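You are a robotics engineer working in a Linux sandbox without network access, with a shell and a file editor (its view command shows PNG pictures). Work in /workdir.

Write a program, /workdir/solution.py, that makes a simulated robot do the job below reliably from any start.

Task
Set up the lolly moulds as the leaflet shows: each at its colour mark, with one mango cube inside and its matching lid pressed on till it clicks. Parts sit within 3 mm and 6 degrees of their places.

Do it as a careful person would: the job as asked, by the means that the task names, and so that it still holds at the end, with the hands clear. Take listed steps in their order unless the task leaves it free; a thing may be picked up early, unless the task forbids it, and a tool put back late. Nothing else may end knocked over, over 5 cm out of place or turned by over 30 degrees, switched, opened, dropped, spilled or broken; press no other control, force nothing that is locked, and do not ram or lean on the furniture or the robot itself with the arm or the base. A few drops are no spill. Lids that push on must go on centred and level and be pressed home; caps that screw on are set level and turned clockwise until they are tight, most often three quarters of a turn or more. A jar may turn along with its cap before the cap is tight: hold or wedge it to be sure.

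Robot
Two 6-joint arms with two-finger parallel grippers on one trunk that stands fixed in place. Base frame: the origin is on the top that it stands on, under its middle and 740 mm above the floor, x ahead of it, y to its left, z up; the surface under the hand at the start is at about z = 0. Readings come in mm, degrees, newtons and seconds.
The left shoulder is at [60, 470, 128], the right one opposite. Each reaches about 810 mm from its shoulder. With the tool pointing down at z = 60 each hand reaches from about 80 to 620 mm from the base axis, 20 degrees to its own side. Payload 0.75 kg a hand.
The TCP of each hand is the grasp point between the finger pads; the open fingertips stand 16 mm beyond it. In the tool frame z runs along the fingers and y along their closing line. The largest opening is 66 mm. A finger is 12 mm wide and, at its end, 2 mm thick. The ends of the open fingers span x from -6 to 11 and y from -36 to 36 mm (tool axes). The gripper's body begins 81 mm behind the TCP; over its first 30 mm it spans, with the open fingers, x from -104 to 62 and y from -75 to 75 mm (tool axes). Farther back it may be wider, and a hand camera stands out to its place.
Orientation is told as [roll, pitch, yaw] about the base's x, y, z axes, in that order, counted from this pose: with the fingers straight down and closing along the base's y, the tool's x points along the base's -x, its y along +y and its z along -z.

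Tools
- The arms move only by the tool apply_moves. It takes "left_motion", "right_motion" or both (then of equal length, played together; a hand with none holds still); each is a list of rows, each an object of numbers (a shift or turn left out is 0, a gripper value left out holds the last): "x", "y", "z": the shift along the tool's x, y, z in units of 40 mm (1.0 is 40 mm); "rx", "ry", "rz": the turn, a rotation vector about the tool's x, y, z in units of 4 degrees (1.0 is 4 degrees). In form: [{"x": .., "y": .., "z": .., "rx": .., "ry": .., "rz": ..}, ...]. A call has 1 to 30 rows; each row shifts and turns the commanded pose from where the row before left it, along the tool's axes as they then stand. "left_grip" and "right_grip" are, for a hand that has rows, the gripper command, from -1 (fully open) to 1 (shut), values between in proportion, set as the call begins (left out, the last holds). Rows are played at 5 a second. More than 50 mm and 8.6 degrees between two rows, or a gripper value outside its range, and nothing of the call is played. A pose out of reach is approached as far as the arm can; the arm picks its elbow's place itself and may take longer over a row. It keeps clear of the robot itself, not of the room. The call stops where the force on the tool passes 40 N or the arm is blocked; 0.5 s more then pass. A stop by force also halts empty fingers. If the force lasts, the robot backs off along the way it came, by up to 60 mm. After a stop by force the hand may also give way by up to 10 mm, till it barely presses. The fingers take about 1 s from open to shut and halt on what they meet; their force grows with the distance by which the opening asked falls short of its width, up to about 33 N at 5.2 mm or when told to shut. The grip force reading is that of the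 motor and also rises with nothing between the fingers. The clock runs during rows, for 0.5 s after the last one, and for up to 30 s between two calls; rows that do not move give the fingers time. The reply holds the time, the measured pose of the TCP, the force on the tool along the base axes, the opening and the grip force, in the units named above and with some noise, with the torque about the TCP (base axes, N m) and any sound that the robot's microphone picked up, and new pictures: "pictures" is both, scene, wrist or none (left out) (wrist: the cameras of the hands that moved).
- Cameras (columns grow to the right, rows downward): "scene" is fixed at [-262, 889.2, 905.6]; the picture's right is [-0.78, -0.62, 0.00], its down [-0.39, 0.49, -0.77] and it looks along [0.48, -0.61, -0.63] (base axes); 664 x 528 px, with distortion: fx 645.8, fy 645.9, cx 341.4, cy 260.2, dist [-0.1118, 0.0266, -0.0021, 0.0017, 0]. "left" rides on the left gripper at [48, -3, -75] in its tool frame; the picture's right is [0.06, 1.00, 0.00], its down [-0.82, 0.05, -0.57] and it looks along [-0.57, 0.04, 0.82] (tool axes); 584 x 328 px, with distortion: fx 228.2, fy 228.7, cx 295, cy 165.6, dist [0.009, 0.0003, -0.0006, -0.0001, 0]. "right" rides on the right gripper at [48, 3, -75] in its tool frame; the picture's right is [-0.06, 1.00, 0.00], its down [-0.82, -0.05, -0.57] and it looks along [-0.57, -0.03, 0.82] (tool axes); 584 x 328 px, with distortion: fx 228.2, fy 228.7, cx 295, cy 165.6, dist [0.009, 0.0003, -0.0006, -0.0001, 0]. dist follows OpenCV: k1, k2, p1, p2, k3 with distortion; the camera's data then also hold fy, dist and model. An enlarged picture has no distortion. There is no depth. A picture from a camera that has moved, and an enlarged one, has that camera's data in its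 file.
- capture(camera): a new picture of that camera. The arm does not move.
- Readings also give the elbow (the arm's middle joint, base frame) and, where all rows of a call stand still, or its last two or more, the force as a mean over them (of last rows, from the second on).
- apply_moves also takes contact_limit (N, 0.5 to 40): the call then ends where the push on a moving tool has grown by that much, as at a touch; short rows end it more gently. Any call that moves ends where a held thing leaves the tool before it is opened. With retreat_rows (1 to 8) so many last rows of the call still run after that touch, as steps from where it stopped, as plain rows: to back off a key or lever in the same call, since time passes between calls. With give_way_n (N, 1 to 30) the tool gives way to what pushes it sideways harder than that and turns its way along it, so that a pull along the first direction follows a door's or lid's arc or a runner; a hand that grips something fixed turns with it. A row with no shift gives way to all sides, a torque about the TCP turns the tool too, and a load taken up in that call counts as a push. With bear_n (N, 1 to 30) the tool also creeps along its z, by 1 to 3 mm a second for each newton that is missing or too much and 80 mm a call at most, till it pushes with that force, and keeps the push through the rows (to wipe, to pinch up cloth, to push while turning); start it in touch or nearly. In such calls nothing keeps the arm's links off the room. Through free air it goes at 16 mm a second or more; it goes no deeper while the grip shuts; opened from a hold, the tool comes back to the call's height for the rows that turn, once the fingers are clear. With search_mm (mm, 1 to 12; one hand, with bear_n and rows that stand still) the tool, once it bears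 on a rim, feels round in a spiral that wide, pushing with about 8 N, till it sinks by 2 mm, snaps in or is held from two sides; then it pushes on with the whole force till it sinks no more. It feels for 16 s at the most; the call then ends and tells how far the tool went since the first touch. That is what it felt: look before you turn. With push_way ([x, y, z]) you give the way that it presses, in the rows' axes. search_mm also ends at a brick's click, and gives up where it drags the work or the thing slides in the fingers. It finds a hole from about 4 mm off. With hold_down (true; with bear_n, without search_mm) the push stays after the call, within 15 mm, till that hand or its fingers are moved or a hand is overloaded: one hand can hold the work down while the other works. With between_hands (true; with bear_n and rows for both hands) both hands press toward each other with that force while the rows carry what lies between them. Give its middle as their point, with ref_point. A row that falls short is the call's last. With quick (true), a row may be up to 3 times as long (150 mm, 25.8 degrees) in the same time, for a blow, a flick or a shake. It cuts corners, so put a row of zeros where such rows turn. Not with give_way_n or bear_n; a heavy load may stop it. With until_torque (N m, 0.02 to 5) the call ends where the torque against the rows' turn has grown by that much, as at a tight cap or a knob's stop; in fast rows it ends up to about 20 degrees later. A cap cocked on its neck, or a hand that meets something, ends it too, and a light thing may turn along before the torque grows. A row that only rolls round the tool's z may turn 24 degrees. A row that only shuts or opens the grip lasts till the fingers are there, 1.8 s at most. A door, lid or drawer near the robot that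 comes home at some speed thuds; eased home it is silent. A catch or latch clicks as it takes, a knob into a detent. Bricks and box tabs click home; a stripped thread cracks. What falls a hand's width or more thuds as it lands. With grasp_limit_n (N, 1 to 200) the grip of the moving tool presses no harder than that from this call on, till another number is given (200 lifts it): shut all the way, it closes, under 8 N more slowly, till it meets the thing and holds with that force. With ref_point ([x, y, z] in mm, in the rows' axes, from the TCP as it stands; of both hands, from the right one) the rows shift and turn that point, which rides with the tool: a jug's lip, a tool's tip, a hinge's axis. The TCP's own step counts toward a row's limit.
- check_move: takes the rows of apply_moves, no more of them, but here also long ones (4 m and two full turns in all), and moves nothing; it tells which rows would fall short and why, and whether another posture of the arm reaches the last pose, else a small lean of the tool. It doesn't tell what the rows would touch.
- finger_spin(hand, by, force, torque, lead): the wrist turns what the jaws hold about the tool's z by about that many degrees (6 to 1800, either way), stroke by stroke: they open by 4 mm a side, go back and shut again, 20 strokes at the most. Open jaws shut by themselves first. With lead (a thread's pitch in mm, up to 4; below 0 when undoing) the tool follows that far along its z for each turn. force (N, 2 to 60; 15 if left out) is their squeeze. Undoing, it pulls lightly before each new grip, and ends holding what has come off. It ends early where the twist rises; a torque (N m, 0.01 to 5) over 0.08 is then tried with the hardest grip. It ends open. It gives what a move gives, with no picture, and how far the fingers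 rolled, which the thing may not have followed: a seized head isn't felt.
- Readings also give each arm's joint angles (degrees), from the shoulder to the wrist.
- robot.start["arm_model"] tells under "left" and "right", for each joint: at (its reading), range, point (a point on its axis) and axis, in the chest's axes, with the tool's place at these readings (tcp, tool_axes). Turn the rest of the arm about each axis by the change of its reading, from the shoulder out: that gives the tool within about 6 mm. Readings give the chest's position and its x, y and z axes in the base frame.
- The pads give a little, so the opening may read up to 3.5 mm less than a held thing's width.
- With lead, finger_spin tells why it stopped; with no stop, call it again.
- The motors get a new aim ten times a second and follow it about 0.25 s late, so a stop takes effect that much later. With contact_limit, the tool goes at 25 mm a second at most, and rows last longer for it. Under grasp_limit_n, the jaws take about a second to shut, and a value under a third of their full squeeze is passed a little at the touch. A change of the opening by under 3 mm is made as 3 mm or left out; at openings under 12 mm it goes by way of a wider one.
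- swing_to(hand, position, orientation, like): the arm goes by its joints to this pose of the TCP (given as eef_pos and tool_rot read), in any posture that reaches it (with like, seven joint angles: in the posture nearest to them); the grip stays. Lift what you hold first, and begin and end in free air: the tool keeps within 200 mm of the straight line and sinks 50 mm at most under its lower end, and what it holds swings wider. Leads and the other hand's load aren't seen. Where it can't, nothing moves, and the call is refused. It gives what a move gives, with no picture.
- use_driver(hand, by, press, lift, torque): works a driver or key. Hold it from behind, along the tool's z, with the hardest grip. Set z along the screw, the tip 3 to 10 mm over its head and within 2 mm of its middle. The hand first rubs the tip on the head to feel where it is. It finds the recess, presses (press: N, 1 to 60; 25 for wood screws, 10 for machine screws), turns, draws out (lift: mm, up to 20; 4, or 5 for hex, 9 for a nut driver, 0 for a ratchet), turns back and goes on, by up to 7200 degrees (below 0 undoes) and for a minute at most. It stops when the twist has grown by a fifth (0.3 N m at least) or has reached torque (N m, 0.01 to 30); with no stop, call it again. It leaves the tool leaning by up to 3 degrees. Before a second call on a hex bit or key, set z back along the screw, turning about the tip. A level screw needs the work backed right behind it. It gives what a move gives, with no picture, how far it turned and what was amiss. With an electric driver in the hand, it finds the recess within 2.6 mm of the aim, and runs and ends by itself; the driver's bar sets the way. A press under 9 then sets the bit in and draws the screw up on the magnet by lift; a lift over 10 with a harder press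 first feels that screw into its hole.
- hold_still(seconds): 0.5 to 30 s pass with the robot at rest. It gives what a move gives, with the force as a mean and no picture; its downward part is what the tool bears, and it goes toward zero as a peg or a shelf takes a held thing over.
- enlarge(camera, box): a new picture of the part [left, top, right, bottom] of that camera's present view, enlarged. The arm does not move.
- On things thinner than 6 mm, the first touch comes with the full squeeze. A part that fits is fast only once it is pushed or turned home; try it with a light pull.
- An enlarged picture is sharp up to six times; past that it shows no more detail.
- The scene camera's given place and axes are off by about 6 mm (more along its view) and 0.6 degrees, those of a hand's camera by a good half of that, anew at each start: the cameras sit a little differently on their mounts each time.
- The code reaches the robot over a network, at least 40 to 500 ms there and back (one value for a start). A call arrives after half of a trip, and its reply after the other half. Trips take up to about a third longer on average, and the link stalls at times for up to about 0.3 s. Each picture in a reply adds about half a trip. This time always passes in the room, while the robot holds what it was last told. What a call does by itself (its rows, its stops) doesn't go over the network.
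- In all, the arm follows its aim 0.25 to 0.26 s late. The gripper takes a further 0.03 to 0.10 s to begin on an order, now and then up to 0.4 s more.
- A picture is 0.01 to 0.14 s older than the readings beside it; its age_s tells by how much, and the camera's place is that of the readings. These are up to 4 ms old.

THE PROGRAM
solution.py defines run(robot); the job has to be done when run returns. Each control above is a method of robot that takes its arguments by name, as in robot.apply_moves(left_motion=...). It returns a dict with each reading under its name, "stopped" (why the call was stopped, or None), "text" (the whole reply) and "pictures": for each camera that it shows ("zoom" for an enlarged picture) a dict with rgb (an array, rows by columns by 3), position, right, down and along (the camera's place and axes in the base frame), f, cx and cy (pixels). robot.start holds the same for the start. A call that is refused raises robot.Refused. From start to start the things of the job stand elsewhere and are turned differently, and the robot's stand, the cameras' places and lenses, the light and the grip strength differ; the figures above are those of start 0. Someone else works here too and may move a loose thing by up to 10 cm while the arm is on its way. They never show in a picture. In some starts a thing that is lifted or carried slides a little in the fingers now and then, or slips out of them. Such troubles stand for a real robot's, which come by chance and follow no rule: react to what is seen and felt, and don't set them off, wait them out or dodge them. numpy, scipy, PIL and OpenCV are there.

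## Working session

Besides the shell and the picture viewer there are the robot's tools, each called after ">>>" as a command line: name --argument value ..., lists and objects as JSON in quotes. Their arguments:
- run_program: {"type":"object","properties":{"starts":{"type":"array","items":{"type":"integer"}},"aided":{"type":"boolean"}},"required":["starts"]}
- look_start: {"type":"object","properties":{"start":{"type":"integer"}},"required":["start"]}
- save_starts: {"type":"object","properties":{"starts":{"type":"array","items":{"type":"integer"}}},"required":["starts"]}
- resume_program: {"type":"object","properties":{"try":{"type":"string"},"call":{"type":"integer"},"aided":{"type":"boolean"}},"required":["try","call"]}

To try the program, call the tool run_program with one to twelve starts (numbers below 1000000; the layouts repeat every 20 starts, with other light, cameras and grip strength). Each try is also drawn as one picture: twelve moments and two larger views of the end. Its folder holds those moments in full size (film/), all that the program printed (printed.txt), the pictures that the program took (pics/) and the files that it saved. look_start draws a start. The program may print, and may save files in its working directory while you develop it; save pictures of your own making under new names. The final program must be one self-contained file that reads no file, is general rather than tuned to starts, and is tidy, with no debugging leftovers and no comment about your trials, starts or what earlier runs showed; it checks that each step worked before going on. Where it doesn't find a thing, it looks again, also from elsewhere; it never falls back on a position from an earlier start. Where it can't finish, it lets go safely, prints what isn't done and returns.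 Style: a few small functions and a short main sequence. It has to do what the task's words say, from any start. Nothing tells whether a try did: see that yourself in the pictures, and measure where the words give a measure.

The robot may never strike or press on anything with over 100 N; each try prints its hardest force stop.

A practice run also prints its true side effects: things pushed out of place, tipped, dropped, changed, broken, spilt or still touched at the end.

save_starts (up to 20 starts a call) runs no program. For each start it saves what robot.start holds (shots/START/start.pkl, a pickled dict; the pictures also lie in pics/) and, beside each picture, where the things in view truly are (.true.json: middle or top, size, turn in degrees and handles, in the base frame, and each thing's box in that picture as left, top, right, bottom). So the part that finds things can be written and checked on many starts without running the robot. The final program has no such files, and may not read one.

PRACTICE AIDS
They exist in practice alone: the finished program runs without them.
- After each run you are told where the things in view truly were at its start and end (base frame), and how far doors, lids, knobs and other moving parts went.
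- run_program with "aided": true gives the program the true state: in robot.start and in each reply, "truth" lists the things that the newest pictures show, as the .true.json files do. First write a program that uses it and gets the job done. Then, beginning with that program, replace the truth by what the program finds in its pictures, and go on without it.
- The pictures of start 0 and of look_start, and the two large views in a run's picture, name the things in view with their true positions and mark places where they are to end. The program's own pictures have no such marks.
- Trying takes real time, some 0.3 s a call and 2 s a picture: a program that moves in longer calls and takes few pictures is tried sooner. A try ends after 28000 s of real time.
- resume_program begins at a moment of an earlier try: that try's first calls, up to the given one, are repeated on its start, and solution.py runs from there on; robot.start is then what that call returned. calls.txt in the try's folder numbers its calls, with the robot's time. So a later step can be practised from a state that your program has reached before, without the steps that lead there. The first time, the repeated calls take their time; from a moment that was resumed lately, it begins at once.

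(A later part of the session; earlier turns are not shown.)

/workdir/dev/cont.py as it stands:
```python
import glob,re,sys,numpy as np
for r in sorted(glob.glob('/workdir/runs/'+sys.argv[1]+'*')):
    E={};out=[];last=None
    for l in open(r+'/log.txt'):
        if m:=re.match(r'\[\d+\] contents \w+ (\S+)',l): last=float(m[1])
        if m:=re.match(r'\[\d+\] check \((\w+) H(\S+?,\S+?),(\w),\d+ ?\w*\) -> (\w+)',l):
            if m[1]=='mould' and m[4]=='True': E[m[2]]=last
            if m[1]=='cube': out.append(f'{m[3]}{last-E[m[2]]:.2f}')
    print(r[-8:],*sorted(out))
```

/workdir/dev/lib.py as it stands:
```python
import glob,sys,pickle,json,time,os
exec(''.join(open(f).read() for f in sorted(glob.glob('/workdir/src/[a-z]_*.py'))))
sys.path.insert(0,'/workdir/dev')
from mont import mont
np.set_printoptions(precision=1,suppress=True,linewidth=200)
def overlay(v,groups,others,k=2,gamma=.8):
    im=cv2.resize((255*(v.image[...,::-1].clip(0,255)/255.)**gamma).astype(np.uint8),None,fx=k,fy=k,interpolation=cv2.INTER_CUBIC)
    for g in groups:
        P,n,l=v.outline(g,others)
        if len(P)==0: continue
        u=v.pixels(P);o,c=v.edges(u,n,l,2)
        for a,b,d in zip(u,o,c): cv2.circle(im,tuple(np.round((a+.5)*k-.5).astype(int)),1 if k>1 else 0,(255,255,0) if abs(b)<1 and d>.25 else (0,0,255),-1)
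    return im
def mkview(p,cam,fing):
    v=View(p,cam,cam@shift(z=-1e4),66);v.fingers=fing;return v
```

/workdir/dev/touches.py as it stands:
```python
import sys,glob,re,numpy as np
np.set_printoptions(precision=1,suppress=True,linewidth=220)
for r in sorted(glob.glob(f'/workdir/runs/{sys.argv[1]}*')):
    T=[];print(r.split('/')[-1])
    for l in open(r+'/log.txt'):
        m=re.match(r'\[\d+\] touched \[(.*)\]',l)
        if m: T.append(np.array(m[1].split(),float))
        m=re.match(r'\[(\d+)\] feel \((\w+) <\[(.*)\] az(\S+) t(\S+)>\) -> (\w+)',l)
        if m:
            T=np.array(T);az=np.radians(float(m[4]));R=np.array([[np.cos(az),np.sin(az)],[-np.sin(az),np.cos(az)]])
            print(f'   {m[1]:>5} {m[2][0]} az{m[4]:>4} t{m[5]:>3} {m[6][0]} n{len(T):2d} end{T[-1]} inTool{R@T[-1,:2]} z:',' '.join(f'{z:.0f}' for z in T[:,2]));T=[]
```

>>> run_program --starts '[200,201,202,203,205,208,210,214,215,216,218,219]'

```text
start 200: the program ran to its end; ended at 1781 s after 1286 calls; force stops 0; side effects: none; picture: runs/027_start200/film.png
truly, at the start (base frame, mm): lolly stand middle [348.0, 37.0, 26.0], turned -126.0 degrees; lolly mould middle [383.0, 330.0, 45.0], turned -90.0 degrees; mango cube middle [250.0, 385.0, 17.0], turned -90.0 degrees; lolly mould middle [468.0, 330.0, 45.0], turned -90.0 degrees; mango cube middle [292.0, 385.0, 17.0], turned -90.0 degrees; lolly mould middle [383.0, 250.0, 45.0], turned -90.0 degrees; mango cube middle [250.0, 330.0, 17.0], turned -90.0 degrees; lolly mould middle [467.0, 236.0, 45.0], turned 91.0 degrees; mango cube middle [292.0, 330.0, 17.0], turned -90.0 degrees; lolly mould middle [383.0, 410.0, 45.0], turned -90.0 degrees; mango cube middle [250.0, 275.0, 17.0], turned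 -90.0 degrees; lolly mould middle [468.0, 410.0, 45.0], turned -90.0 degrees; mango cube middle [292.0, 275.0, 17.0], turned -90.0 degrees; stick lid middle [377.0, -195.0, 55.0], turned -73.0 degrees; stick lid middle [290.0, -221.0, 55.0], turned -73.0 degrees; stick lid middle [423.0, -348.0, 55.0], turned -73.0 degrees
truly, at the end (base frame, mm): lolly stand middle [349.0, 37.0, 26.0], turned -126.0 degrees; lolly mould middle [419.0, 73.0, 48.0], turned -13.0 degrees; mango cube middle [376.0, 19.0, 20.0], turned -108.0 degrees; lolly mould middle [361.0, 115.0, 48.0], turned -100.0 degrees; lolly mould middle [377.0, 15.0, 48.0], turned -122.0 degrees; lolly mould middle [322.0, 57.0, 48.0], turned 75.0 degrees; lolly mould middle [280.0, 1.0, 48.0], turned -142.0 degrees; lolly mould middle [337.0, -41.0, 48.0], turned -135.0 degrees; stick lid middle [361.0, 115.0, 89.0], turned 53.0 degrees; stick lid middle [419.0, 73.0, 89.0], turned -125.0 degrees; stick lid middle [322.0, 57.0, 89.0], turned -126.0 degrees; stick lid middle [377.0, 15.0, 89.0], turned -125.0 degrees; stick lid middle [337.0, -41.0, 89.0], turned -126.0 degrees; stick lid middle [280.0, 1.0, 89.0], turned -125.0 degrees; napkin middle [351.0, 657.0, 18.0], its own corners [[315.0, 611.0, 1.0], [265.0, 679.0, 15.0], [380.0, 758.0, 1.0], [467.0, 548.0, 1.0]], 32% lying open; lolly mould tray middle [363.0, 330.0, 8.0], turned -90.0 degrees
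{'put': 3, 'touch': 49}
calls 1286 looks 128 real 3286 cpu 70

start 201: the program ran to its end; ended at 1843 s after 1081 calls; force stops 0; side effects: none; picture: runs/027_start201/film.png
truly, at the start (base frame, mm): lolly stand middle [352.0, 3.0, 26.0], turned 162.0 degrees; lolly mould middle [383.0, 330.0, 45.0], turned -90.0 degrees; mango cube middle [250.0, 385.0, 17.0], turned -90.0 degrees; lolly mould middle [468.0, 330.0, 45.0], turned -90.0 degrees; mango cube middle [292.0, 385.0, 17.0], turned -90.0 degrees; lolly mould middle [383.0, 250.0, 45.0], turned -90.0 degrees; mango cube middle [250.0, 330.0, 17.0], turned -90.0 degrees; lolly mould middle [468.0, 250.0, 45.0], turned -90.0 degrees; mango cube middle [292.0, 330.0, 17.0], turned -90.0 degrees; lolly mould middle [383.0, 410.0, 45.0], turned -90.0 degrees; lolly mould middle [468.0, 410.0, 45.0], turned -90.0 degrees; mango cube middle [292.0, 275.0, 17.0], turned -90.0 degrees; stick lid middle [412.0, -204.0, 55.0], turned -88.0 degrees; stick lid middle [322.0, -207.0, 55.0], turned -88.0 degrees; stick lid middle [418.0, -364.0, 55.0], turned -88.0 degrees; stick lid middle [328.0, -367.0, 55.0], turned -88.0 degrees
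truly, at the end (base frame, mm): lolly stand middle [352.0, 3.0, 26.0], turned 162.0 degrees; lolly mould middle [430.0, 14.0, 48.0], turned 9.0 degrees; lolly mould middle [407.0, -51.0, 48.0], turned -131.0 degrees; lolly mould middle [364.0, 36.0, 48.0], turned -130.0 degrees; lolly mould middle [341.0, -30.0, 48.0], turned -123.0 degrees; lolly mould middle [275.0, -7.0, 48.0], turned -149.0 degrees; mango cube middle [276.0, -7.0, 20.0], turned -171.0 degrees; stick lid middle [407.0, -51.0, 89.0], turned 162.0 degrees; stick lid middle [430.0, 14.0, 89.0], turned -18.0 degrees; stick lid middle [341.0, -30.0, 89.0], turned 161.0 degrees; stick lid middle [364.0, 36.0, 89.0], turned -18.0 degrees; stick lid middle [275.0, -7.0, 89.0], turned 162.0 degrees; stick lid middle [298.0, 58.0, 89.0], turned 162.0 degrees; napkin middle [351.0, 657.0, 18.0], its own corners [[315.0, 611.0, 1.0], [266.0, 679.0, 15.0], [380.0, 758.0, 1.0], [467.0, 547.0, 1.0]], 32% lying open; lolly mould tray middle [363.0, 330.0, 8.0], turned -90.0 degrees; fruit dish middle [271.0, 330.0, 10.0], turned -90.0 degrees
{'touch': 19, 'relay': 2}
calls 1081 looks 159 real 3099 cpu 88

start 202: the program ran to its end; ended at 2094 s after 1623 calls; force stops 0; side effects: none; picture: runs/027_start202/film.png
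truly, at the start (base frame, mm): lolly stand middle [354.0, 0.0, 26.0], turned 15.0 degrees; lolly mould middle [372.0, 295.0, 45.0], turned -91.0 degrees; mango cube middle [241.0, 353.0, 17.0], turned -91.0 degrees; lolly mould middle [457.0, 293.0, 45.0], turned -91.0 degrees; mango cube middle [283.0, 352.0, 17.0], turned -91.0 degrees; lolly mould middle [370.0, 215.0, 45.0], turned -91.0 degrees; mango cube middle [240.0, 298.0, 17.0], turned -91.0 degrees; lolly mould middle [561.0, 245.0, 41.0], turned 37.0 degrees; mango cube middle [282.0, 297.0, 17.0], turned -91.0 degrees; lolly mould middle [374.0, 375.0, 45.0], turned -91.0 degrees; mango cube middle [238.0, 243.0, 17.0], turned -91.0 degrees; lolly mould middle [459.0, 373.0, 45.0], turned -91.0 degrees; mango cube middle [280.0, 242.0, 17.0], turned -91.0 degrees; stick lid middle [408.0, -250.0, 55.0], turned -90.0 degrees; stick lid middle [318.0, -250.0, 55.0], turned -90.0 degrees; stick lid middle [408.0, -410.0, 55.0], turned -90.0 degrees
truly, at the end (base frame, mm): lolly stand middle [355.0, 0.0, 26.0], turned 15.0 degrees; lolly mould middle [296.0, -51.0, 48.0], turned -129.0 degrees; mango cube middle [365.0, -35.0, 20.0], turned -141.0 degrees; lolly mould middle [277.0, 16.0, 48.0], turned -103.0 degrees; lolly mould middle [363.0, -35.0, 48.0], turned 97.0 degrees; lolly mould middle [345.0, 33.0, 48.0], turned 13.0 degrees; mango cube middle [296.0, -51.0, 20.0], turned -164.0 degrees; lolly mould middle [431.0, -16.0, 48.0], turned -123.0 degrees; mango cube middle [278.0, 14.0, 20.0], turned -62.0 degrees; lolly mould middle [413.0, 51.0, 48.0], turned -129.0 degrees; mango cube middle [344.0, 30.0, 20.0], turned -164.0 degrees; stick lid middle [296.0, -51.0, 89.0], turned -166.0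 degrees; stick lid middle [277.0, 16.0, 89.0], turned 15.0 degrees; stick lid middle [345.0, 33.0, 89.0], turned -165.0 degrees; stick lid middle [363.0, -35.0, 89.0], turned 16.0 degrees; stick lid middle [413.0, 51.0, 89.0], turned -165.0 degrees
{'put': 2, 'touch': 76}
calls 1623 looks 124 real 3896 cpu 76

start 203: the program ran to its end; ended at 1297 s after 928 calls; force stops 0; side effects: none; picture: runs/027_start203/film.png
truly, at the start (base frame, mm): lolly stand middle [337.0, -68.0, 26.0], turned 3.0 degrees; lolly mould middle [383.0, 230.0, 45.0], turned -90.0 degrees; mango cube middle [250.0, 285.0, 17.0], turned -90.0 degrees; lolly mould middle [468.0, 230.0, 45.0], turned -90.0 degrees; mango cube middle [292.0, 285.0, 17.0], turned -90.0 degrees; lolly mould middle [383.0, 150.0, 45.0], turned -90.0 degrees; mango cube middle [250.0, 230.0, 17.0], turned -90.0 degrees; lolly mould middle [468.0, 150.0, 45.0], turned -90.0 degrees; mango cube middle [292.0, 230.0, 17.0], turned -90.0 degrees; lolly mould middle [383.0, 310.0, 45.0], turned -90.0 degrees; mango cube middle [250.0, 175.0, 17.0], turned -90.0 degrees; lolly mould middle [468.0, 310.0, 45.0], turned -90.0 degrees; mango cube middle [292.0, 175.0, 17.0], turned -90.0 degrees; stick lid middle [434.0, -312.0, 55.0], turned -106.0 degrees; stick lid middle [347.0, -288.0, 55.0], turned -106.0 degrees; stick lid middle [390.0, -466.0, 55.0], turned -106.0 degrees
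truly, at the end (base frame, mm): lolly stand middle [337.0, -67.0, 26.0], turned 3.0 degrees; lolly mould middle [265.0, -35.0, 48.0], turned -113.0 degrees; lolly mould middle [268.0, -105.0, 48.0], turned -122.0 degrees; lolly mould middle [338.0, -101.0, 48.0], turned -74.0 degrees; mango cube middle [268.0, -102.0, 26.0], turned -161.0 degrees; lolly mould middle [335.0, -31.0, 48.0], turned -111.0 degrees; lolly mould middle [405.0, -28.0, 48.0], turned -112.0 degrees; mango cube middle [266.0, -34.0, 20.0], turned 121.0 degrees; lolly mould middle [409.0, -98.0, 48.0], turned -124.0 degrees; mango cube middle [332.0, -32.0, 20.0], turned 174.0 degrees; stick lid middle [265.0, -35.0, 89.0], turned -176.0 degrees; stick lid middle [268.0, -105.0, 89.0], turned -176.0 degrees; stick lid middle [335.0, -31.0, 89.0], turned -175.0 degrees; stick lid middle [338.0, -101.0, 89.0], turned -177.0 degrees; stick lid middle [409.0, -98.0, 89.0], turned -176.0 degrees; stick lid middle [405.0, -28.0, 89.0], turned 2.0 degrees
{'put': 1, 'touch': 19}
calls 928 looks 126 real 2419 cpu 65

start 205: the program ran to its end; ended at 1618 s after 1177 calls; force stops 0; side effects: none; picture: runs/027_start205/film.png
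truly, at the start (base frame, mm): lolly stand middle [326.0, -56.0, 26.0], turned -3.0 degrees; lolly mould middle [378.0, 247.0, 45.0], turned -88.0 degrees; mango cube middle [244.0, 296.0, 17.0], turned -88.0 degrees; lolly mould middle [463.0, 250.0, 45.0], turned -88.0 degrees; mango cube middle [285.0, 298.0, 17.0], turned -88.0 degrees; lolly mould middle [381.0, 167.0, 45.0], turned -88.0 degrees; mango cube middle [246.0, 241.0, 17.0], turned -88.0 degrees; lolly mould middle [495.0, 158.0, 45.0], turned 82.0 degrees; mango cube middle [288.0, 243.0, 17.0], turned -88.0 degrees; lolly mould middle [375.0, 327.0, 45.0], turned -88.0 degrees; mango cube middle [248.0, 186.0, 17.0], turned -88.0 degrees; lolly mould middle [460.0, 330.0, 45.0], turned -88.0 degrees; mango cube middle [290.0, 188.0, 17.0], turned -88.0 degrees; stick lid middle [404.0, -266.0, 55.0], turned -77.0 degrees; stick lid middle [316.0, -287.0, 55.0], turned -77.0 degrees; stick lid middle [441.0, -421.0, 55.0], turned -77.0 degrees
truly, at the end (base frame, mm): lolly stand middle [327.0, -54.0, 26.0], turned -3.0 degrees; lolly mould middle [254.0, -86.0, 48.0], turned 77.0 degrees; lolly mould middle [259.0, -15.0, 48.0], turned -139.0 degrees; lolly mould middle [325.0, -89.0, 48.0], turned -103.0 degrees; mango cube middle [253.0, -85.0, 21.0], turned -82.0 degrees; lolly mould middle [329.0, -18.0, 48.0], turned 43.0 degrees; lolly mould middle [398.0, -22.0, 48.0], turned -129.0 degrees; mango cube middle [328.0, -21.0, 20.0], turned -110.0 degrees; lolly mould middle [396.0, -91.0, 48.0], turned -132.0 degrees; mango cube middle [256.0, -14.0, 20.0], turned -36.0 degrees; stick lid middle [254.0, -86.0, 89.0], turned 178.0 degrees; stick lid middle [259.0, -15.0, 89.0], turned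 178.0 degrees; stick lid middle [325.0, -89.0, 89.0], turned -2.0 degrees; stick lid middle [329.0, -18.0, 89.0], turned -2.0 degrees; stick lid middle [396.0, -91.0, 89.0], turned 178.0 degrees; stick lid middle [398.0, -22.0, 89.0], turned -3.0 degrees
{'put': 1, 'touch': 42}
calls 1177 looks 125 real 3005 cpu 64

start 208: the program ran to its end; ended at 1736 s after 1004 calls; force stops 0; side effects: none; picture: runs/027_start208/film.png
truly, at the start (base frame, mm): lolly stand middle [375.0, 45.0, 26.0], turned 81.0 degrees; lolly mould middle [383.0, 330.0, 45.0], turned -90.0 degrees; mango cube middle [250.0, 385.0, 17.0], turned -90.0 degrees; lolly mould middle [468.0, 330.0, 45.0], turned -90.0 degrees; mango cube middle [292.0, 385.0, 17.0], turned -90.0 degrees; lolly mould middle [383.0, 250.0, 45.0], turned -90.0 degrees; mango cube middle [250.0, 330.0, 17.0], turned -90.0 degrees; lolly mould middle [496.0, 261.0, 45.0], turned 176.0 degrees; mango cube middle [292.0, 330.0, 17.0], turned -90.0 degrees; lolly mould middle [383.0, 410.0, 45.0], turned -90.0 degrees; mango cube middle [250.0, 275.0, 17.0], turned -90.0 degrees; lolly mould middle [468.0, 410.0, 45.0], turned -90.0 degrees; mango cube middle [292.0, 275.0, 17.0], turned -90.0 degrees; stick lid middle [395.0, -196.0, 55.0], turned -80.0 degrees; stick lid middle [306.0, -211.0, 55.0], turned -80.0 degrees; stick lid middle [421.0, -354.0, 55.0], turned -80.0 degrees
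truly, at the end (base frame, mm): lolly stand middle [375.0, 45.0, 26.0], turned 81.0 degrees; lolly mould middle [330.0, -18.0, 48.0], turned -121.0 degrees; lolly mould middle [400.0, -29.0, 48.0], turned -130.0 degrees; lolly mould middle [410.0, 41.0, 48.0], turned -108.0 degrees; lolly mould middle [342.0, 51.0, 48.0], turned -86.0 degrees; lolly mould middle [422.0, 109.0, 48.0], turned -130.0 degrees; mango cube middle [342.0, 55.0, 20.0], turned -115.0 degrees; lolly mould middle [352.0, 119.0, 48.0], turned -107.0 degrees; stick lid middle [330.0, -18.0, 89.0], turned 81.0 degrees; stick lid middle [400.0, -29.0, 89.0], turned -100.0 degrees; stick lid middle [342.0, 51.0, 89.0], turned -99.0 degrees; stick lid middle [410.0, 41.0, 89.0], turned 80.0 degrees; stick lid middle [352.0, 119.0, 89.0], turned -99.0 degrees; stick lid middle [422.0, 109.0, 89.0], turned 81.0 degrees; napkin middle [351.0, 657.0, 18.0], its own corners [[315.0, 611.0, 1.0], [266.0, 679.0, 15.0], [380.0, 758.0, 1.0], [467.0, 547.0, 1.0]], 32% lying open; lolly mould tray middle [363.0, 330.0, 8.0], turned -90.0 degrees
{'touch': 23, 'relay': 1}
calls 1004 looks 130 real 3061 cpu 77

start 210: the program ran to its end; ended at 1494 s after 1042 calls; force stops 0; side effects: none; picture: runs/027_start210/film.png
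truly, at the start (base frame, mm): lolly stand middle [347.0, -76.0, 26.0], turned -10.0 degrees; lolly mould middle [376.0, 274.0, 45.0], turned -166.0 degrees; mango cube middle [250.0, 335.0, 17.0], turned -90.0 degrees; lolly mould middle [468.0, 280.0, 45.0], turned -90.0 degrees; mango cube middle [292.0, 335.0, 17.0], turned -90.0 degrees; lolly mould middle [383.0, 200.0, 45.0], turned -90.0 degrees; mango cube middle [250.0, 280.0, 17.0], turned -90.0 degrees; lolly mould middle [468.0, 200.0, 45.0], turned -90.0 degrees; mango cube middle [292.0, 280.0, 17.0], turned -90.0 degrees; lolly mould middle [383.0, 360.0, 45.0], turned -90.0 degrees; mango cube middle [250.0, 225.0, 17.0], turned -90.0 degrees; lolly mould middle [468.0, 360.0, 45.0], turned -90.0 degrees; mango cube middle [292.0, 225.0, 17.0], turned -90.0 degrees; stick lid middle [386.0, -262.0, 55.0], turned -79.0 degrees; stick lid middle [298.0, -279.0, 55.0], turned -79.0 degrees; stick lid middle [417.0, -419.0, 55.0], turned -79.0 degrees
truly, at the end (base frame, mm): lolly stand middle [348.0, -73.0, 26.0], turned -10.0 degrees; lolly mould middle [286.0, -26.0, 48.0], turned 173.0 degrees; lolly mould middle [273.0, -95.0, 48.0], turned -138.0 degrees; lolly mould middle [354.0, -38.0, 48.0], turned 93.0 degrees; mango cube middle [270.0, -97.0, 20.0], turned 131.0 degrees; lolly mould middle [342.0, -107.0, 48.0], turned -51.0 degrees; lolly mould middle [411.0, -119.0, 48.0], turned -105.0 degrees; mango cube middle [287.0, -26.0, 20.0], turned -97.0 degrees; lolly mould middle [424.0, -50.0, 48.0], turned -132.0 degrees; mango cube middle [355.0, -36.0, 20.0], turned 129.0 degrees; stick lid middle [273.0, -95.0, 89.0], turned 171.0 degrees; stick lid middle [286.0, -26.0, 89.0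], turned 170.0 degrees; stick lid middle [342.0, -107.0, 89.0], turned 170.0 degrees; stick lid middle [354.0, -38.0, 89.0], turned -10.0 degrees; stick lid middle [411.0, -119.0, 89.0], turned 170.0 degrees; stick lid middle [424.0, -50.0, 89.0], turned -11.0 degrees
{'put': 3, 'touch': 26}
calls 1042 looks 129 real 2735 cpu 70

start 214: the program ran to its end; ended at 1399 s after 932 calls; force stops 0; side effects: none; picture: runs/027_start214/film.png
truly, at the start (base frame, mm): lolly stand middle [390.0, 37.0, 26.0], turned -95.0 degrees; lolly mould middle [383.0, 330.0, 45.0], turned -90.0 degrees; mango cube middle [250.0, 385.0, 17.0], turned -90.0 degrees; lolly mould middle [468.0, 330.0, 45.0], turned -90.0 degrees; mango cube middle [292.0, 385.0, 17.0], turned -90.0 degrees; lolly mould middle [383.0, 250.0, 45.0], turned -90.0 degrees; mango cube middle [250.0, 330.0, 17.0], turned -90.0 degrees; lolly mould middle [468.0, 250.0, 45.0], turned -90.0 degrees; mango cube middle [292.0, 330.0, 17.0], turned -90.0 degrees; lolly mould middle [383.0, 410.0, 45.0], turned -90.0 degrees; mango cube middle [250.0, 275.0, 17.0], turned -90.0 degrees; lolly mould middle [468.0, 410.0, 45.0], turned -90.0 degrees; mango cube middle [292.0, 275.0, 17.0], turned -90.0 degrees; stick lid middle [415.0, -217.0, 55.0], turned -96.0 degrees; stick lid middle [325.0, -208.0, 55.0], turned -96.0 degrees; stick lid middle [399.0, -376.0, 55.0], turned -96.0 degrees
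truly, at the end (base frame, mm): lolly stand middle [388.0, 35.0, 26.0], turned -94.0 degrees; lolly mould middle [429.0, 102.0, 48.0], turned -119.0 degrees; lolly mould middle [359.0, 107.0, 48.0], turned -96.0 degrees; lolly mould middle [422.0, 33.0, 48.0], turned -91.0 degrees; lolly mould middle [353.0, 36.0, 48.0], turned -102.0 degrees; mango cube middle [423.0, 35.0, 20.0], turned -178.0 degrees; lolly mould middle [417.0, -38.0, 48.0], turned -128.0 degrees; lolly mould middle [347.0, -33.0, 48.0], turned -139.0 degrees; mango cube middle [357.0, 109.0, 20.0], turned 177.0 degrees; stick lid middle [359.0, 107.0, 89.0], turned -96.0 degrees; stick lid middle [429.0, 102.0, 89.0], turned -94.0 degrees; stick lid middle [353.0, 36.0, 89.0], turned 85.0 degrees; stick lid middle [422.0, 33.0, 89.0], turned 85.0 degrees; stick lid middle [347.0, -33.0, 89.0], turned -96.0 degrees; stick lid middle [417.0, -38.0, 89.0], turned -95.0 degrees; napkin middle [351.0, 657.0, 18.0], its own corners [[315.0, 611.0, 1.0], [266.0, 679.0, 15.0], [380.0, 758.0, 1.0], [467.0, 547.0, 1.0]], 32% lying open
{'touch': 18, 'relay': 1}
calls 932 looks 130 real 2550 cpu 74

start 215: the program ran to its end; ended at 1417 s after 901 calls; force stops 0; side effects: none; picture: runs/027_start215/film.png
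truly, at the start (base frame, mm): lolly stand middle [412.0, -20.0, 26.0], turned 96.0 degrees; lolly mould middle [383.0, 280.0, 45.0], turned -90.0 degrees; mango cube middle [250.0, 335.0, 17.0], turned -90.0 degrees; lolly mould middle [468.0, 280.0, 45.0], turned -90.0 degrees; mango cube middle [292.0, 335.0, 17.0], turned -90.0 degrees; lolly mould middle [383.0, 200.0, 45.0], turned -90.0 degrees; mango cube middle [250.0, 280.0, 17.0], turned -90.0 degrees; lolly mould middle [477.0, 210.0, 45.0], turned -99.0 degrees; mango cube middle [292.0, 280.0, 17.0], turned -90.0 degrees; lolly mould middle [383.0, 360.0, 45.0], turned -90.0 degrees; mango cube middle [250.0, 225.0, 17.0], turned -90.0 degrees; lolly mould middle [468.0, 360.0, 45.0], turned -90.0 degrees; mango cube middle [292.0, 225.0, 17.0], turned -90.0 degrees; stick lid middle [405.0, -241.0, 55.0], turned -82.0 degrees; stick lid middle [316.0, -254.0, 55.0], turned -82.0 degrees; stick lid middle [427.0, -400.0, 55.0], turned -82.0 degrees
truly, at the end (base frame, mm): lolly stand middle [411.0, -19.0, 26.0], turned 96.0 degrees; lolly mould middle [453.0, -86.0, 48.0], turned -138.0 degrees; lolly mould middle [384.0, -93.0, 48.0], turned -65.0 degrees; lolly mould middle [377.0, -23.0, 48.0], turned 110.0 degrees; mango cube middle [375.0, -22.0, 20.0], turned -139.0 degrees; lolly mould middle [447.0, -15.0, 48.0], turned -119.0 degrees; lolly mould middle [368.0, 46.0, 48.0], turned -115.0 degrees; mango cube middle [367.0, 47.0, 20.0], turned -110.0 degrees; lolly mould middle [437.0, 54.0, 48.0], turned -126.0 degrees; mango cube middle [435.0, 53.0, 20.0], turned -92.0 degrees; stick lid middle [384.0, -93.0, 89.0], turned -84.0 degrees; stick lid middle [453.0, -86.0, 89.0], turned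 -84.0 degrees; stick lid middle [377.0, -23.0, 89.0], turned -85.0 degrees; stick lid middle [447.0, -15.0, 89.0], turned 97.0 degrees; stick lid middle [368.0, 46.0, 89.0], turned -84.0 degrees; stick lid middle [437.0, 54.0, 89.0], turned -84.0 degrees
{'appr': 1, 'touch': 9}
calls 901 looks 142 real 2501 cpu 78

start 216: the program ran to its end; ended at 1331 s after 896 calls; force stops 0; side effects: none; picture: runs/027_start216/film.png
truly, at the start (base frame, mm): lolly stand middle [362.0, -119.0, 26.0], turned -84.0 degrees; lolly mould middle [367.0, 180.0, 45.0], turned -88.0 degrees; mango cube middle [233.0, 230.0, 17.0], turned -88.0 degrees; lolly mould middle [452.0, 182.0, 45.0], turned -88.0 degrees; mango cube middle [275.0, 231.0, 17.0], turned -88.0 degrees; lolly mould middle [370.0, 100.0, 45.0], turned -88.0 degrees; mango cube middle [235.0, 175.0, 17.0], turned -88.0 degrees; lolly mould middle [455.0, 102.0, 45.0], turned -88.0 degrees; mango cube middle [277.0, 176.0, 17.0], turned -88.0 degrees; lolly mould middle [365.0, 259.0, 45.0], turned -88.0 degrees; mango cube middle [237.0, 120.0, 17.0], turned -88.0 degrees; lolly mould middle [450.0, 262.0, 45.0], turned -88.0 degrees; mango cube middle [279.0, 121.0, 17.0], turned -88.0 degrees; stick lid middle [421.0, -345.0, 55.0], turned -102.0 degrees; stick lid middle [333.0, -327.0, 55.0], turned -102.0 degrees; stick lid middle [387.0, -502.0, 55.0], turned -102.0 degrees
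truly, at the end (base frame, mm): lolly stand middle [363.0, -117.0, 26.0], turned -84.0 degrees; lolly mould middle [322.0, -50.0, 48.0], turned 97.0 degrees; lolly mould middle [391.0, -43.0, 48.0], turned -107.0 degrees; lolly mould middle [398.0, -112.0, 48.0], turned -81.0 degrees; mango cube middle [333.0, -120.0, 19.0], turned 7.0 degrees; lolly mould middle [329.0, -121.0, 48.0], turned -79.0 degrees; lolly mould middle [336.0, -190.0, 48.0], turned -1.0 degrees; mango cube middle [324.0, -51.0, 20.0], turned 31.0 degrees; lolly mould middle [406.0, -183.0, 48.0], turned -62.0 degrees; mango cube middle [391.0, -46.0, 20.0], turned 120.0 degrees; stick lid middle [322.0, -50.0, 89.0], turned -84.0 degrees; stick lid middle [391.0, -43.0, 89.0], turned -84.0 degrees; stick lid middle [329.0, -121.0, 89.0], turned -83.0 degrees; stick lid middle [398.0, -112.0, 89.0], turned -85.0 degrees; stick lid middle [336.0, -190.0, 89.0], turned -84.0 degrees; stick lid middle [406.0, -183.0, 89.0], turned -85.0 degrees
{'put': 1, 'touch': 19}
calls 896 looks 123 real 2424 cpu 65

start 218: the program ran to its end; ended at 1744 s after 1161 calls; force stops 0; side effects: none; picture: runs/027_start218/film.png
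truly, at the start (base frame, mm): lolly stand middle [325.0, -12.0, 26.0], turned 143.0 degrees; lolly mould middle [371.0, 338.0, 45.0], turned -85.0 degrees; mango cube middle [234.0, 380.0, 17.0], turned -85.0 degrees; lolly mould middle [455.0, 346.0, 45.0], turned -85.0 degrees; mango cube middle [276.0, 384.0, 17.0], turned -85.0 degrees; lolly mould middle [378.0, 258.0, 45.0], turned -85.0 degrees; mango cube middle [239.0, 326.0, 17.0], turned -85.0 degrees; lolly mould middle [463.0, 266.0, 45.0], turned -85.0 degrees; mango cube middle [281.0, 329.0, 17.0], turned -85.0 degrees; lolly mould middle [363.0, 418.0, 45.0], turned -85.0 degrees; mango cube middle [244.0, 271.0, 17.0], turned -85.0 degrees; lolly mould middle [448.0, 425.0, 45.0], turned -85.0 degrees; mango cube middle [285.0, 275.0, 17.0], turned -85.0 degrees; stick lid middle [412.0, -217.0, 55.0], turned -90.0 degrees; stick lid middle [322.0, -217.0, 55.0], turned -90.0 degrees; stick lid middle [412.0, -377.0, 55.0], turned -90.0 degrees
truly, at the end (base frame, mm): lolly stand middle [324.0, -11.0, 26.0], turned 143.0 degrees; lolly mould middle [402.0, -26.0, 48.0], turned -106.0 degrees; lolly mould middle [359.0, -81.0, 48.0], turned -171.0 degrees; mango cube middle [358.0, -76.0, 20.0], turned -167.0 degrees; lolly mould middle [303.0, -38.0, 48.0], turned -116.0 degrees; lolly mould middle [345.0, 15.0, 48.0], turned 139.0 degrees; lolly mould middle [290.0, 58.0, 48.0], turned -156.0 degrees; lolly mould middle [247.0, 4.0, 48.0], turned -137.0 degrees; stick lid middle [359.0, -81.0, 89.0], turned -37.0 degrees; stick lid middle [402.0, -26.0, 89.0], turned -37.0 degrees; stick lid middle [303.0, -38.0, 89.0], turned -38.0 degrees; stick lid middle [345.0, 15.0, 89.0], turned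 -37.0 degrees; stick lid middle [247.0, 4.0, 89.0], turned -38.0 degrees; stick lid middle [290.0, 58.0, 89.0], turned -37.0 degrees; napkin middle [351.0, 657.0, 18.0], its own corners [[315.0, 611.0, 1.0], [266.0, 679.0, 15.0], [380.0, 758.0, 1.0], [467.0, 547.0, 1.0]], 32% lying open; lolly mould tray middle [351.0, 336.0, 8.0], turned -85.0 degrees
{'touch': 28, 'relay': 3}
calls 1161 looks 154 real 3036 cpu 88

start 219: the program ran to its end; ended at 2369 s after 1573 calls; force stops 0; side effects: none; picture: runs/027_start219/film.png
truly, at the start (base frame, mm): lolly stand middle [273.0, -72.0, 26.0], turned -57.0 degrees; lolly mould middle [333.0, 230.0, 45.0], turned -90.0 degrees; mango cube middle [200.0, 285.0, 17.0], turned -90.0 degrees; lolly mould middle [418.0, 230.0, 45.0], turned -90.0 degrees; mango cube middle [242.0, 285.0, 17.0], turned -90.0 degrees; lolly mould middle [333.0, 150.0, 45.0], turned -90.0 degrees; mango cube middle [200.0, 230.0, 17.0], turned -90.0 degrees; lolly mould middle [439.0, 130.0, 45.0], turned 64.0 degrees; mango cube middle [242.0, 230.0, 17.0], turned -90.0 degrees; lolly mould middle [333.0, 310.0, 45.0], turned -90.0 degrees; mango cube middle [200.0, 175.0, 17.0], turned -90.0 degrees; lolly mould middle [418.0, 310.0, 45.0], turned -90.0 degrees; mango cube middle [242.0, 175.0, 17.0], turned -90.0 degrees; stick lid middle [351.0, -286.0, 55.0], turned -82.0 degrees; stick lid middle [262.0, -297.0, 55.0], turned -82.0 degrees; stick lid middle [372.0, -444.0, 55.0], turned -82.0 degrees
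truly, at the end (base frame, mm): lolly stand middle [273.0, -72.0, 26.0], turned -57.0 degrees; lolly mould middle [264.0, 6.0, 48.0], turned -117.0 degrees; lolly mould middle [206.0, -32.0, 48.0], turned -145.0 degrees; lolly mould middle [301.0, -53.0, 48.0], turned 45.0 degrees; mango cube middle [298.0, -54.0, 19.0], turned 71.0 degrees; lolly mould middle [244.0, -91.0, 48.0], turned 36.0 degrees; lolly mould middle [341.0, -112.0, 48.0], turned -113.0 degrees; mango cube middle [266.0, 8.0, 20.0], turned -136.0 degrees; lolly mould middle [283.0, -150.0, 48.0], turned -139.0 degrees; mango cube middle [208.0, -32.0, 20.0], turned -148.0 degrees; stick lid middle [206.0, -32.0, 89.0], turned -57.0 degrees; stick lid middle [264.0, 6.0, 89.0], turned -57.0 degrees; stick lid middle [244.0, -91.0, 89.0], turned 123.0 degrees; stick lid middle [301.0, -53.0, 89.0], turned 123.0 degrees; stick lid middle [283.0, -150.0, 89.0], turned -58.0 degrees; stick lid middle [341.0, -112.0, 89.0], turned -58.0 degrees
{'put': 2, 'touch': 92}
calls 1573 looks 126 real 4205 cpu 72
```

```bash
cd /workdir; grep -c "heard: snap" runs/027_*/log.txt | cut -d: -f2 | tr '\n' ' '; echo; python3 dev/cont.py 027 | cut -c1-60; for r in runs/027*; do echo -n "${r:14} $(grep -E '\] search' $r/log.txt | cut -d' ' -f3,5 | tr '\n' ' ') | "; done; echo; for s in 202 219 200; do python3 dev/touches.py 027_start$s | cut -c1-140; done; k=$(grep -B4 "check (cube H-70,-35" runs/027_start203/log.txt | grep look | tail -1 | cut -d' ' -f3); python3 dev/show.py 027_start203 2 0.6 ${k}r 125r
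```

```text
6 6 6 6 6 6 6 6 6 6 6 6 
start200 g0.55 g0.61 o0.18 o0.20 p0.51 p0.53
start201 g0.46 g0.57 o0.20 o0.20 p0.58 p0.59
start202 g0.45 g0.54 o0.22 o0.23 p0.59 p0.64
start203 g0.38 g0.50 o0.18 o0.29 p0.43 p0.53
start205 g0.41 g0.63 o0.19 o0.24 p0.50 p0.50
start208 g0.54 g0.71 o0.16 o0.19 p0.59 p0.62
start210 g0.55 g0.61 o0.16 o0.22 p0.39 p0.67
start214 g0.53 g0.58 o0.24 o0.25 p0.56 p0.60
start215 g0.56 g0.58 o0.18 o0.29 p0.57 p0.58
start216 g0.52 g0.54 o0.21 o0.36 p0.71 p0.71
start218 g0.30 g0.39 o0.21 o0.22 p0.50 p0.57
start219 g0.52 g0.55 o0.22 o0.28 p0.52 p0.73
200 lid 15  | 201 lid 14 mould 15 cube 18  | 202 lid 14  | 203 lid 13  | 205 lid 13  | 208 lid 15  | 210 lid 13 lid 2  | 214 lid 15  | 215 lid 13 mould 14  | 216 lid 9  | 218 lid 11 mould 17  | 219 lid 11  | 
027_start202
     625 r az  16 t 34 T n 4 end[-0.6  0.7  1.7] inTool[-0.4  0.8] z: 6 6 4 2
     728 r az  16 t 24 T n 6 end[1.7 1.4 1.8] inTool[2.  0.9] z: 2 2 2 5 5 2
     914 r az  15 t 24 T n13 end[ 2.1 -0.7 -0.3] inTool[ 1.8 -1.2] z: 4 4 4 4 4 4 3 4 3 4 3 4 -0
    1183 r az-163 t  0 F n20 end[3.3 0.8 3.7] inTool[-3.4  0.2] z: 4 4 4 4 4 4 4 4 4 4 4 4 4 4 4 4 4 4 4 4
    1352 r az-164 t  0 T n14 end[-1.8  2.9 -0. ] inTool[ 0.9 -3.3] z: 4 3 4 4 4 4 4 3 4 4 4 4 4 -0
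    1514 r az-164 t  0 T n12 end[1.  3.5 2.2] inTool[-1.9 -3.1] z: 6 6 6 6 6 6 6 6 6 6 6 2
    1614 r az  15 t  0 T n 7 end[1.3 2.8 1.4] inTool[2.  2.4] z: 5 5 5 5 5 5 1
027_start219
     590 r az 123 t  0 T n 6 end[2.  1.2 2.8] inTool[-0.1 -2.3] z: 7 6 6 6 7 3
     647 r az 123 t  1 T n 3 end[-0.5  2.6  1.4] inTool[ 2.5 -1. ] z: 5 5 1
     865 r az 123 t  0 F n20 end[-1.  -1.2  6.6] inTool[-0.5  1.5] z: 7 6 6 7 6 7 7 6 7 7 7 6 6 7 7 7 7 6 7 7
    1057 r az 123 t  0 F n20 end[2.6 1.3 6.8] inTool[-0.3 -2.9] z: 7 7 7 7 7 7 7 7 7 7 7 7 7 7 7 7 7 7 7 7
    1224 r az 123 t  1 T n17 end[1.8 3.  2.3] inTool[ 1.5 -3.1] z: 7 6 6 6 6 6 6 6 5 7 7 6 7 6 6 6 2
    1362 r az 123 t  0 T n10 end[ 2.3  2.9 -0.1] inTool[ 1.2 -3.5] z: 4 4 4 3 4 3 3 3 3 -0
    1456 r az 123 t  0 T n 7 end[2.1 1.4 0.9] inTool[ 0.  -2.5] z: 5 5 5 5 3 5 1
    1566 r az 123 t  1 T n 9 end[2.  2.6 1. ] inTool[ 1.1 -3.1] z: 5 5 5 5 5 5 5 4 1
027_start200
     612 r az  54 t 42 T n 2 end[0.4 2.  1.3] inTool[1.9 0.9] z: 4 1
     769 r az  55 t 34 T n11 end[0.8 3.7 0.6] inTool[3.5 1.5] z: 4 4 4 4 4 4 4 4 4 4 1
     869 r az  54 t 24 T n 6 end[0.9 2.4 2.2] inTool[2.5 0.7] z: 2 2 2 2 6 2
    1039 r az  55 t 24 T n13 end[-0.3  1.7  1.2] inTool[1.2 1.2] z: 5 5 5 5 5 5 5 5 5 5 5 5 1
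    1201 r az  55 t  1 T n12 end[ 0.1  3.5 -0.3] inTool[2.9 1.9] z: 4 3 3 3 3 3 3 3 3 3 3 -0
    1278 r az  54 t  0 T n 5 end[0.1 0.8 1.3] inTool[0.7 0.4] z: 5 5 6 5 1
```

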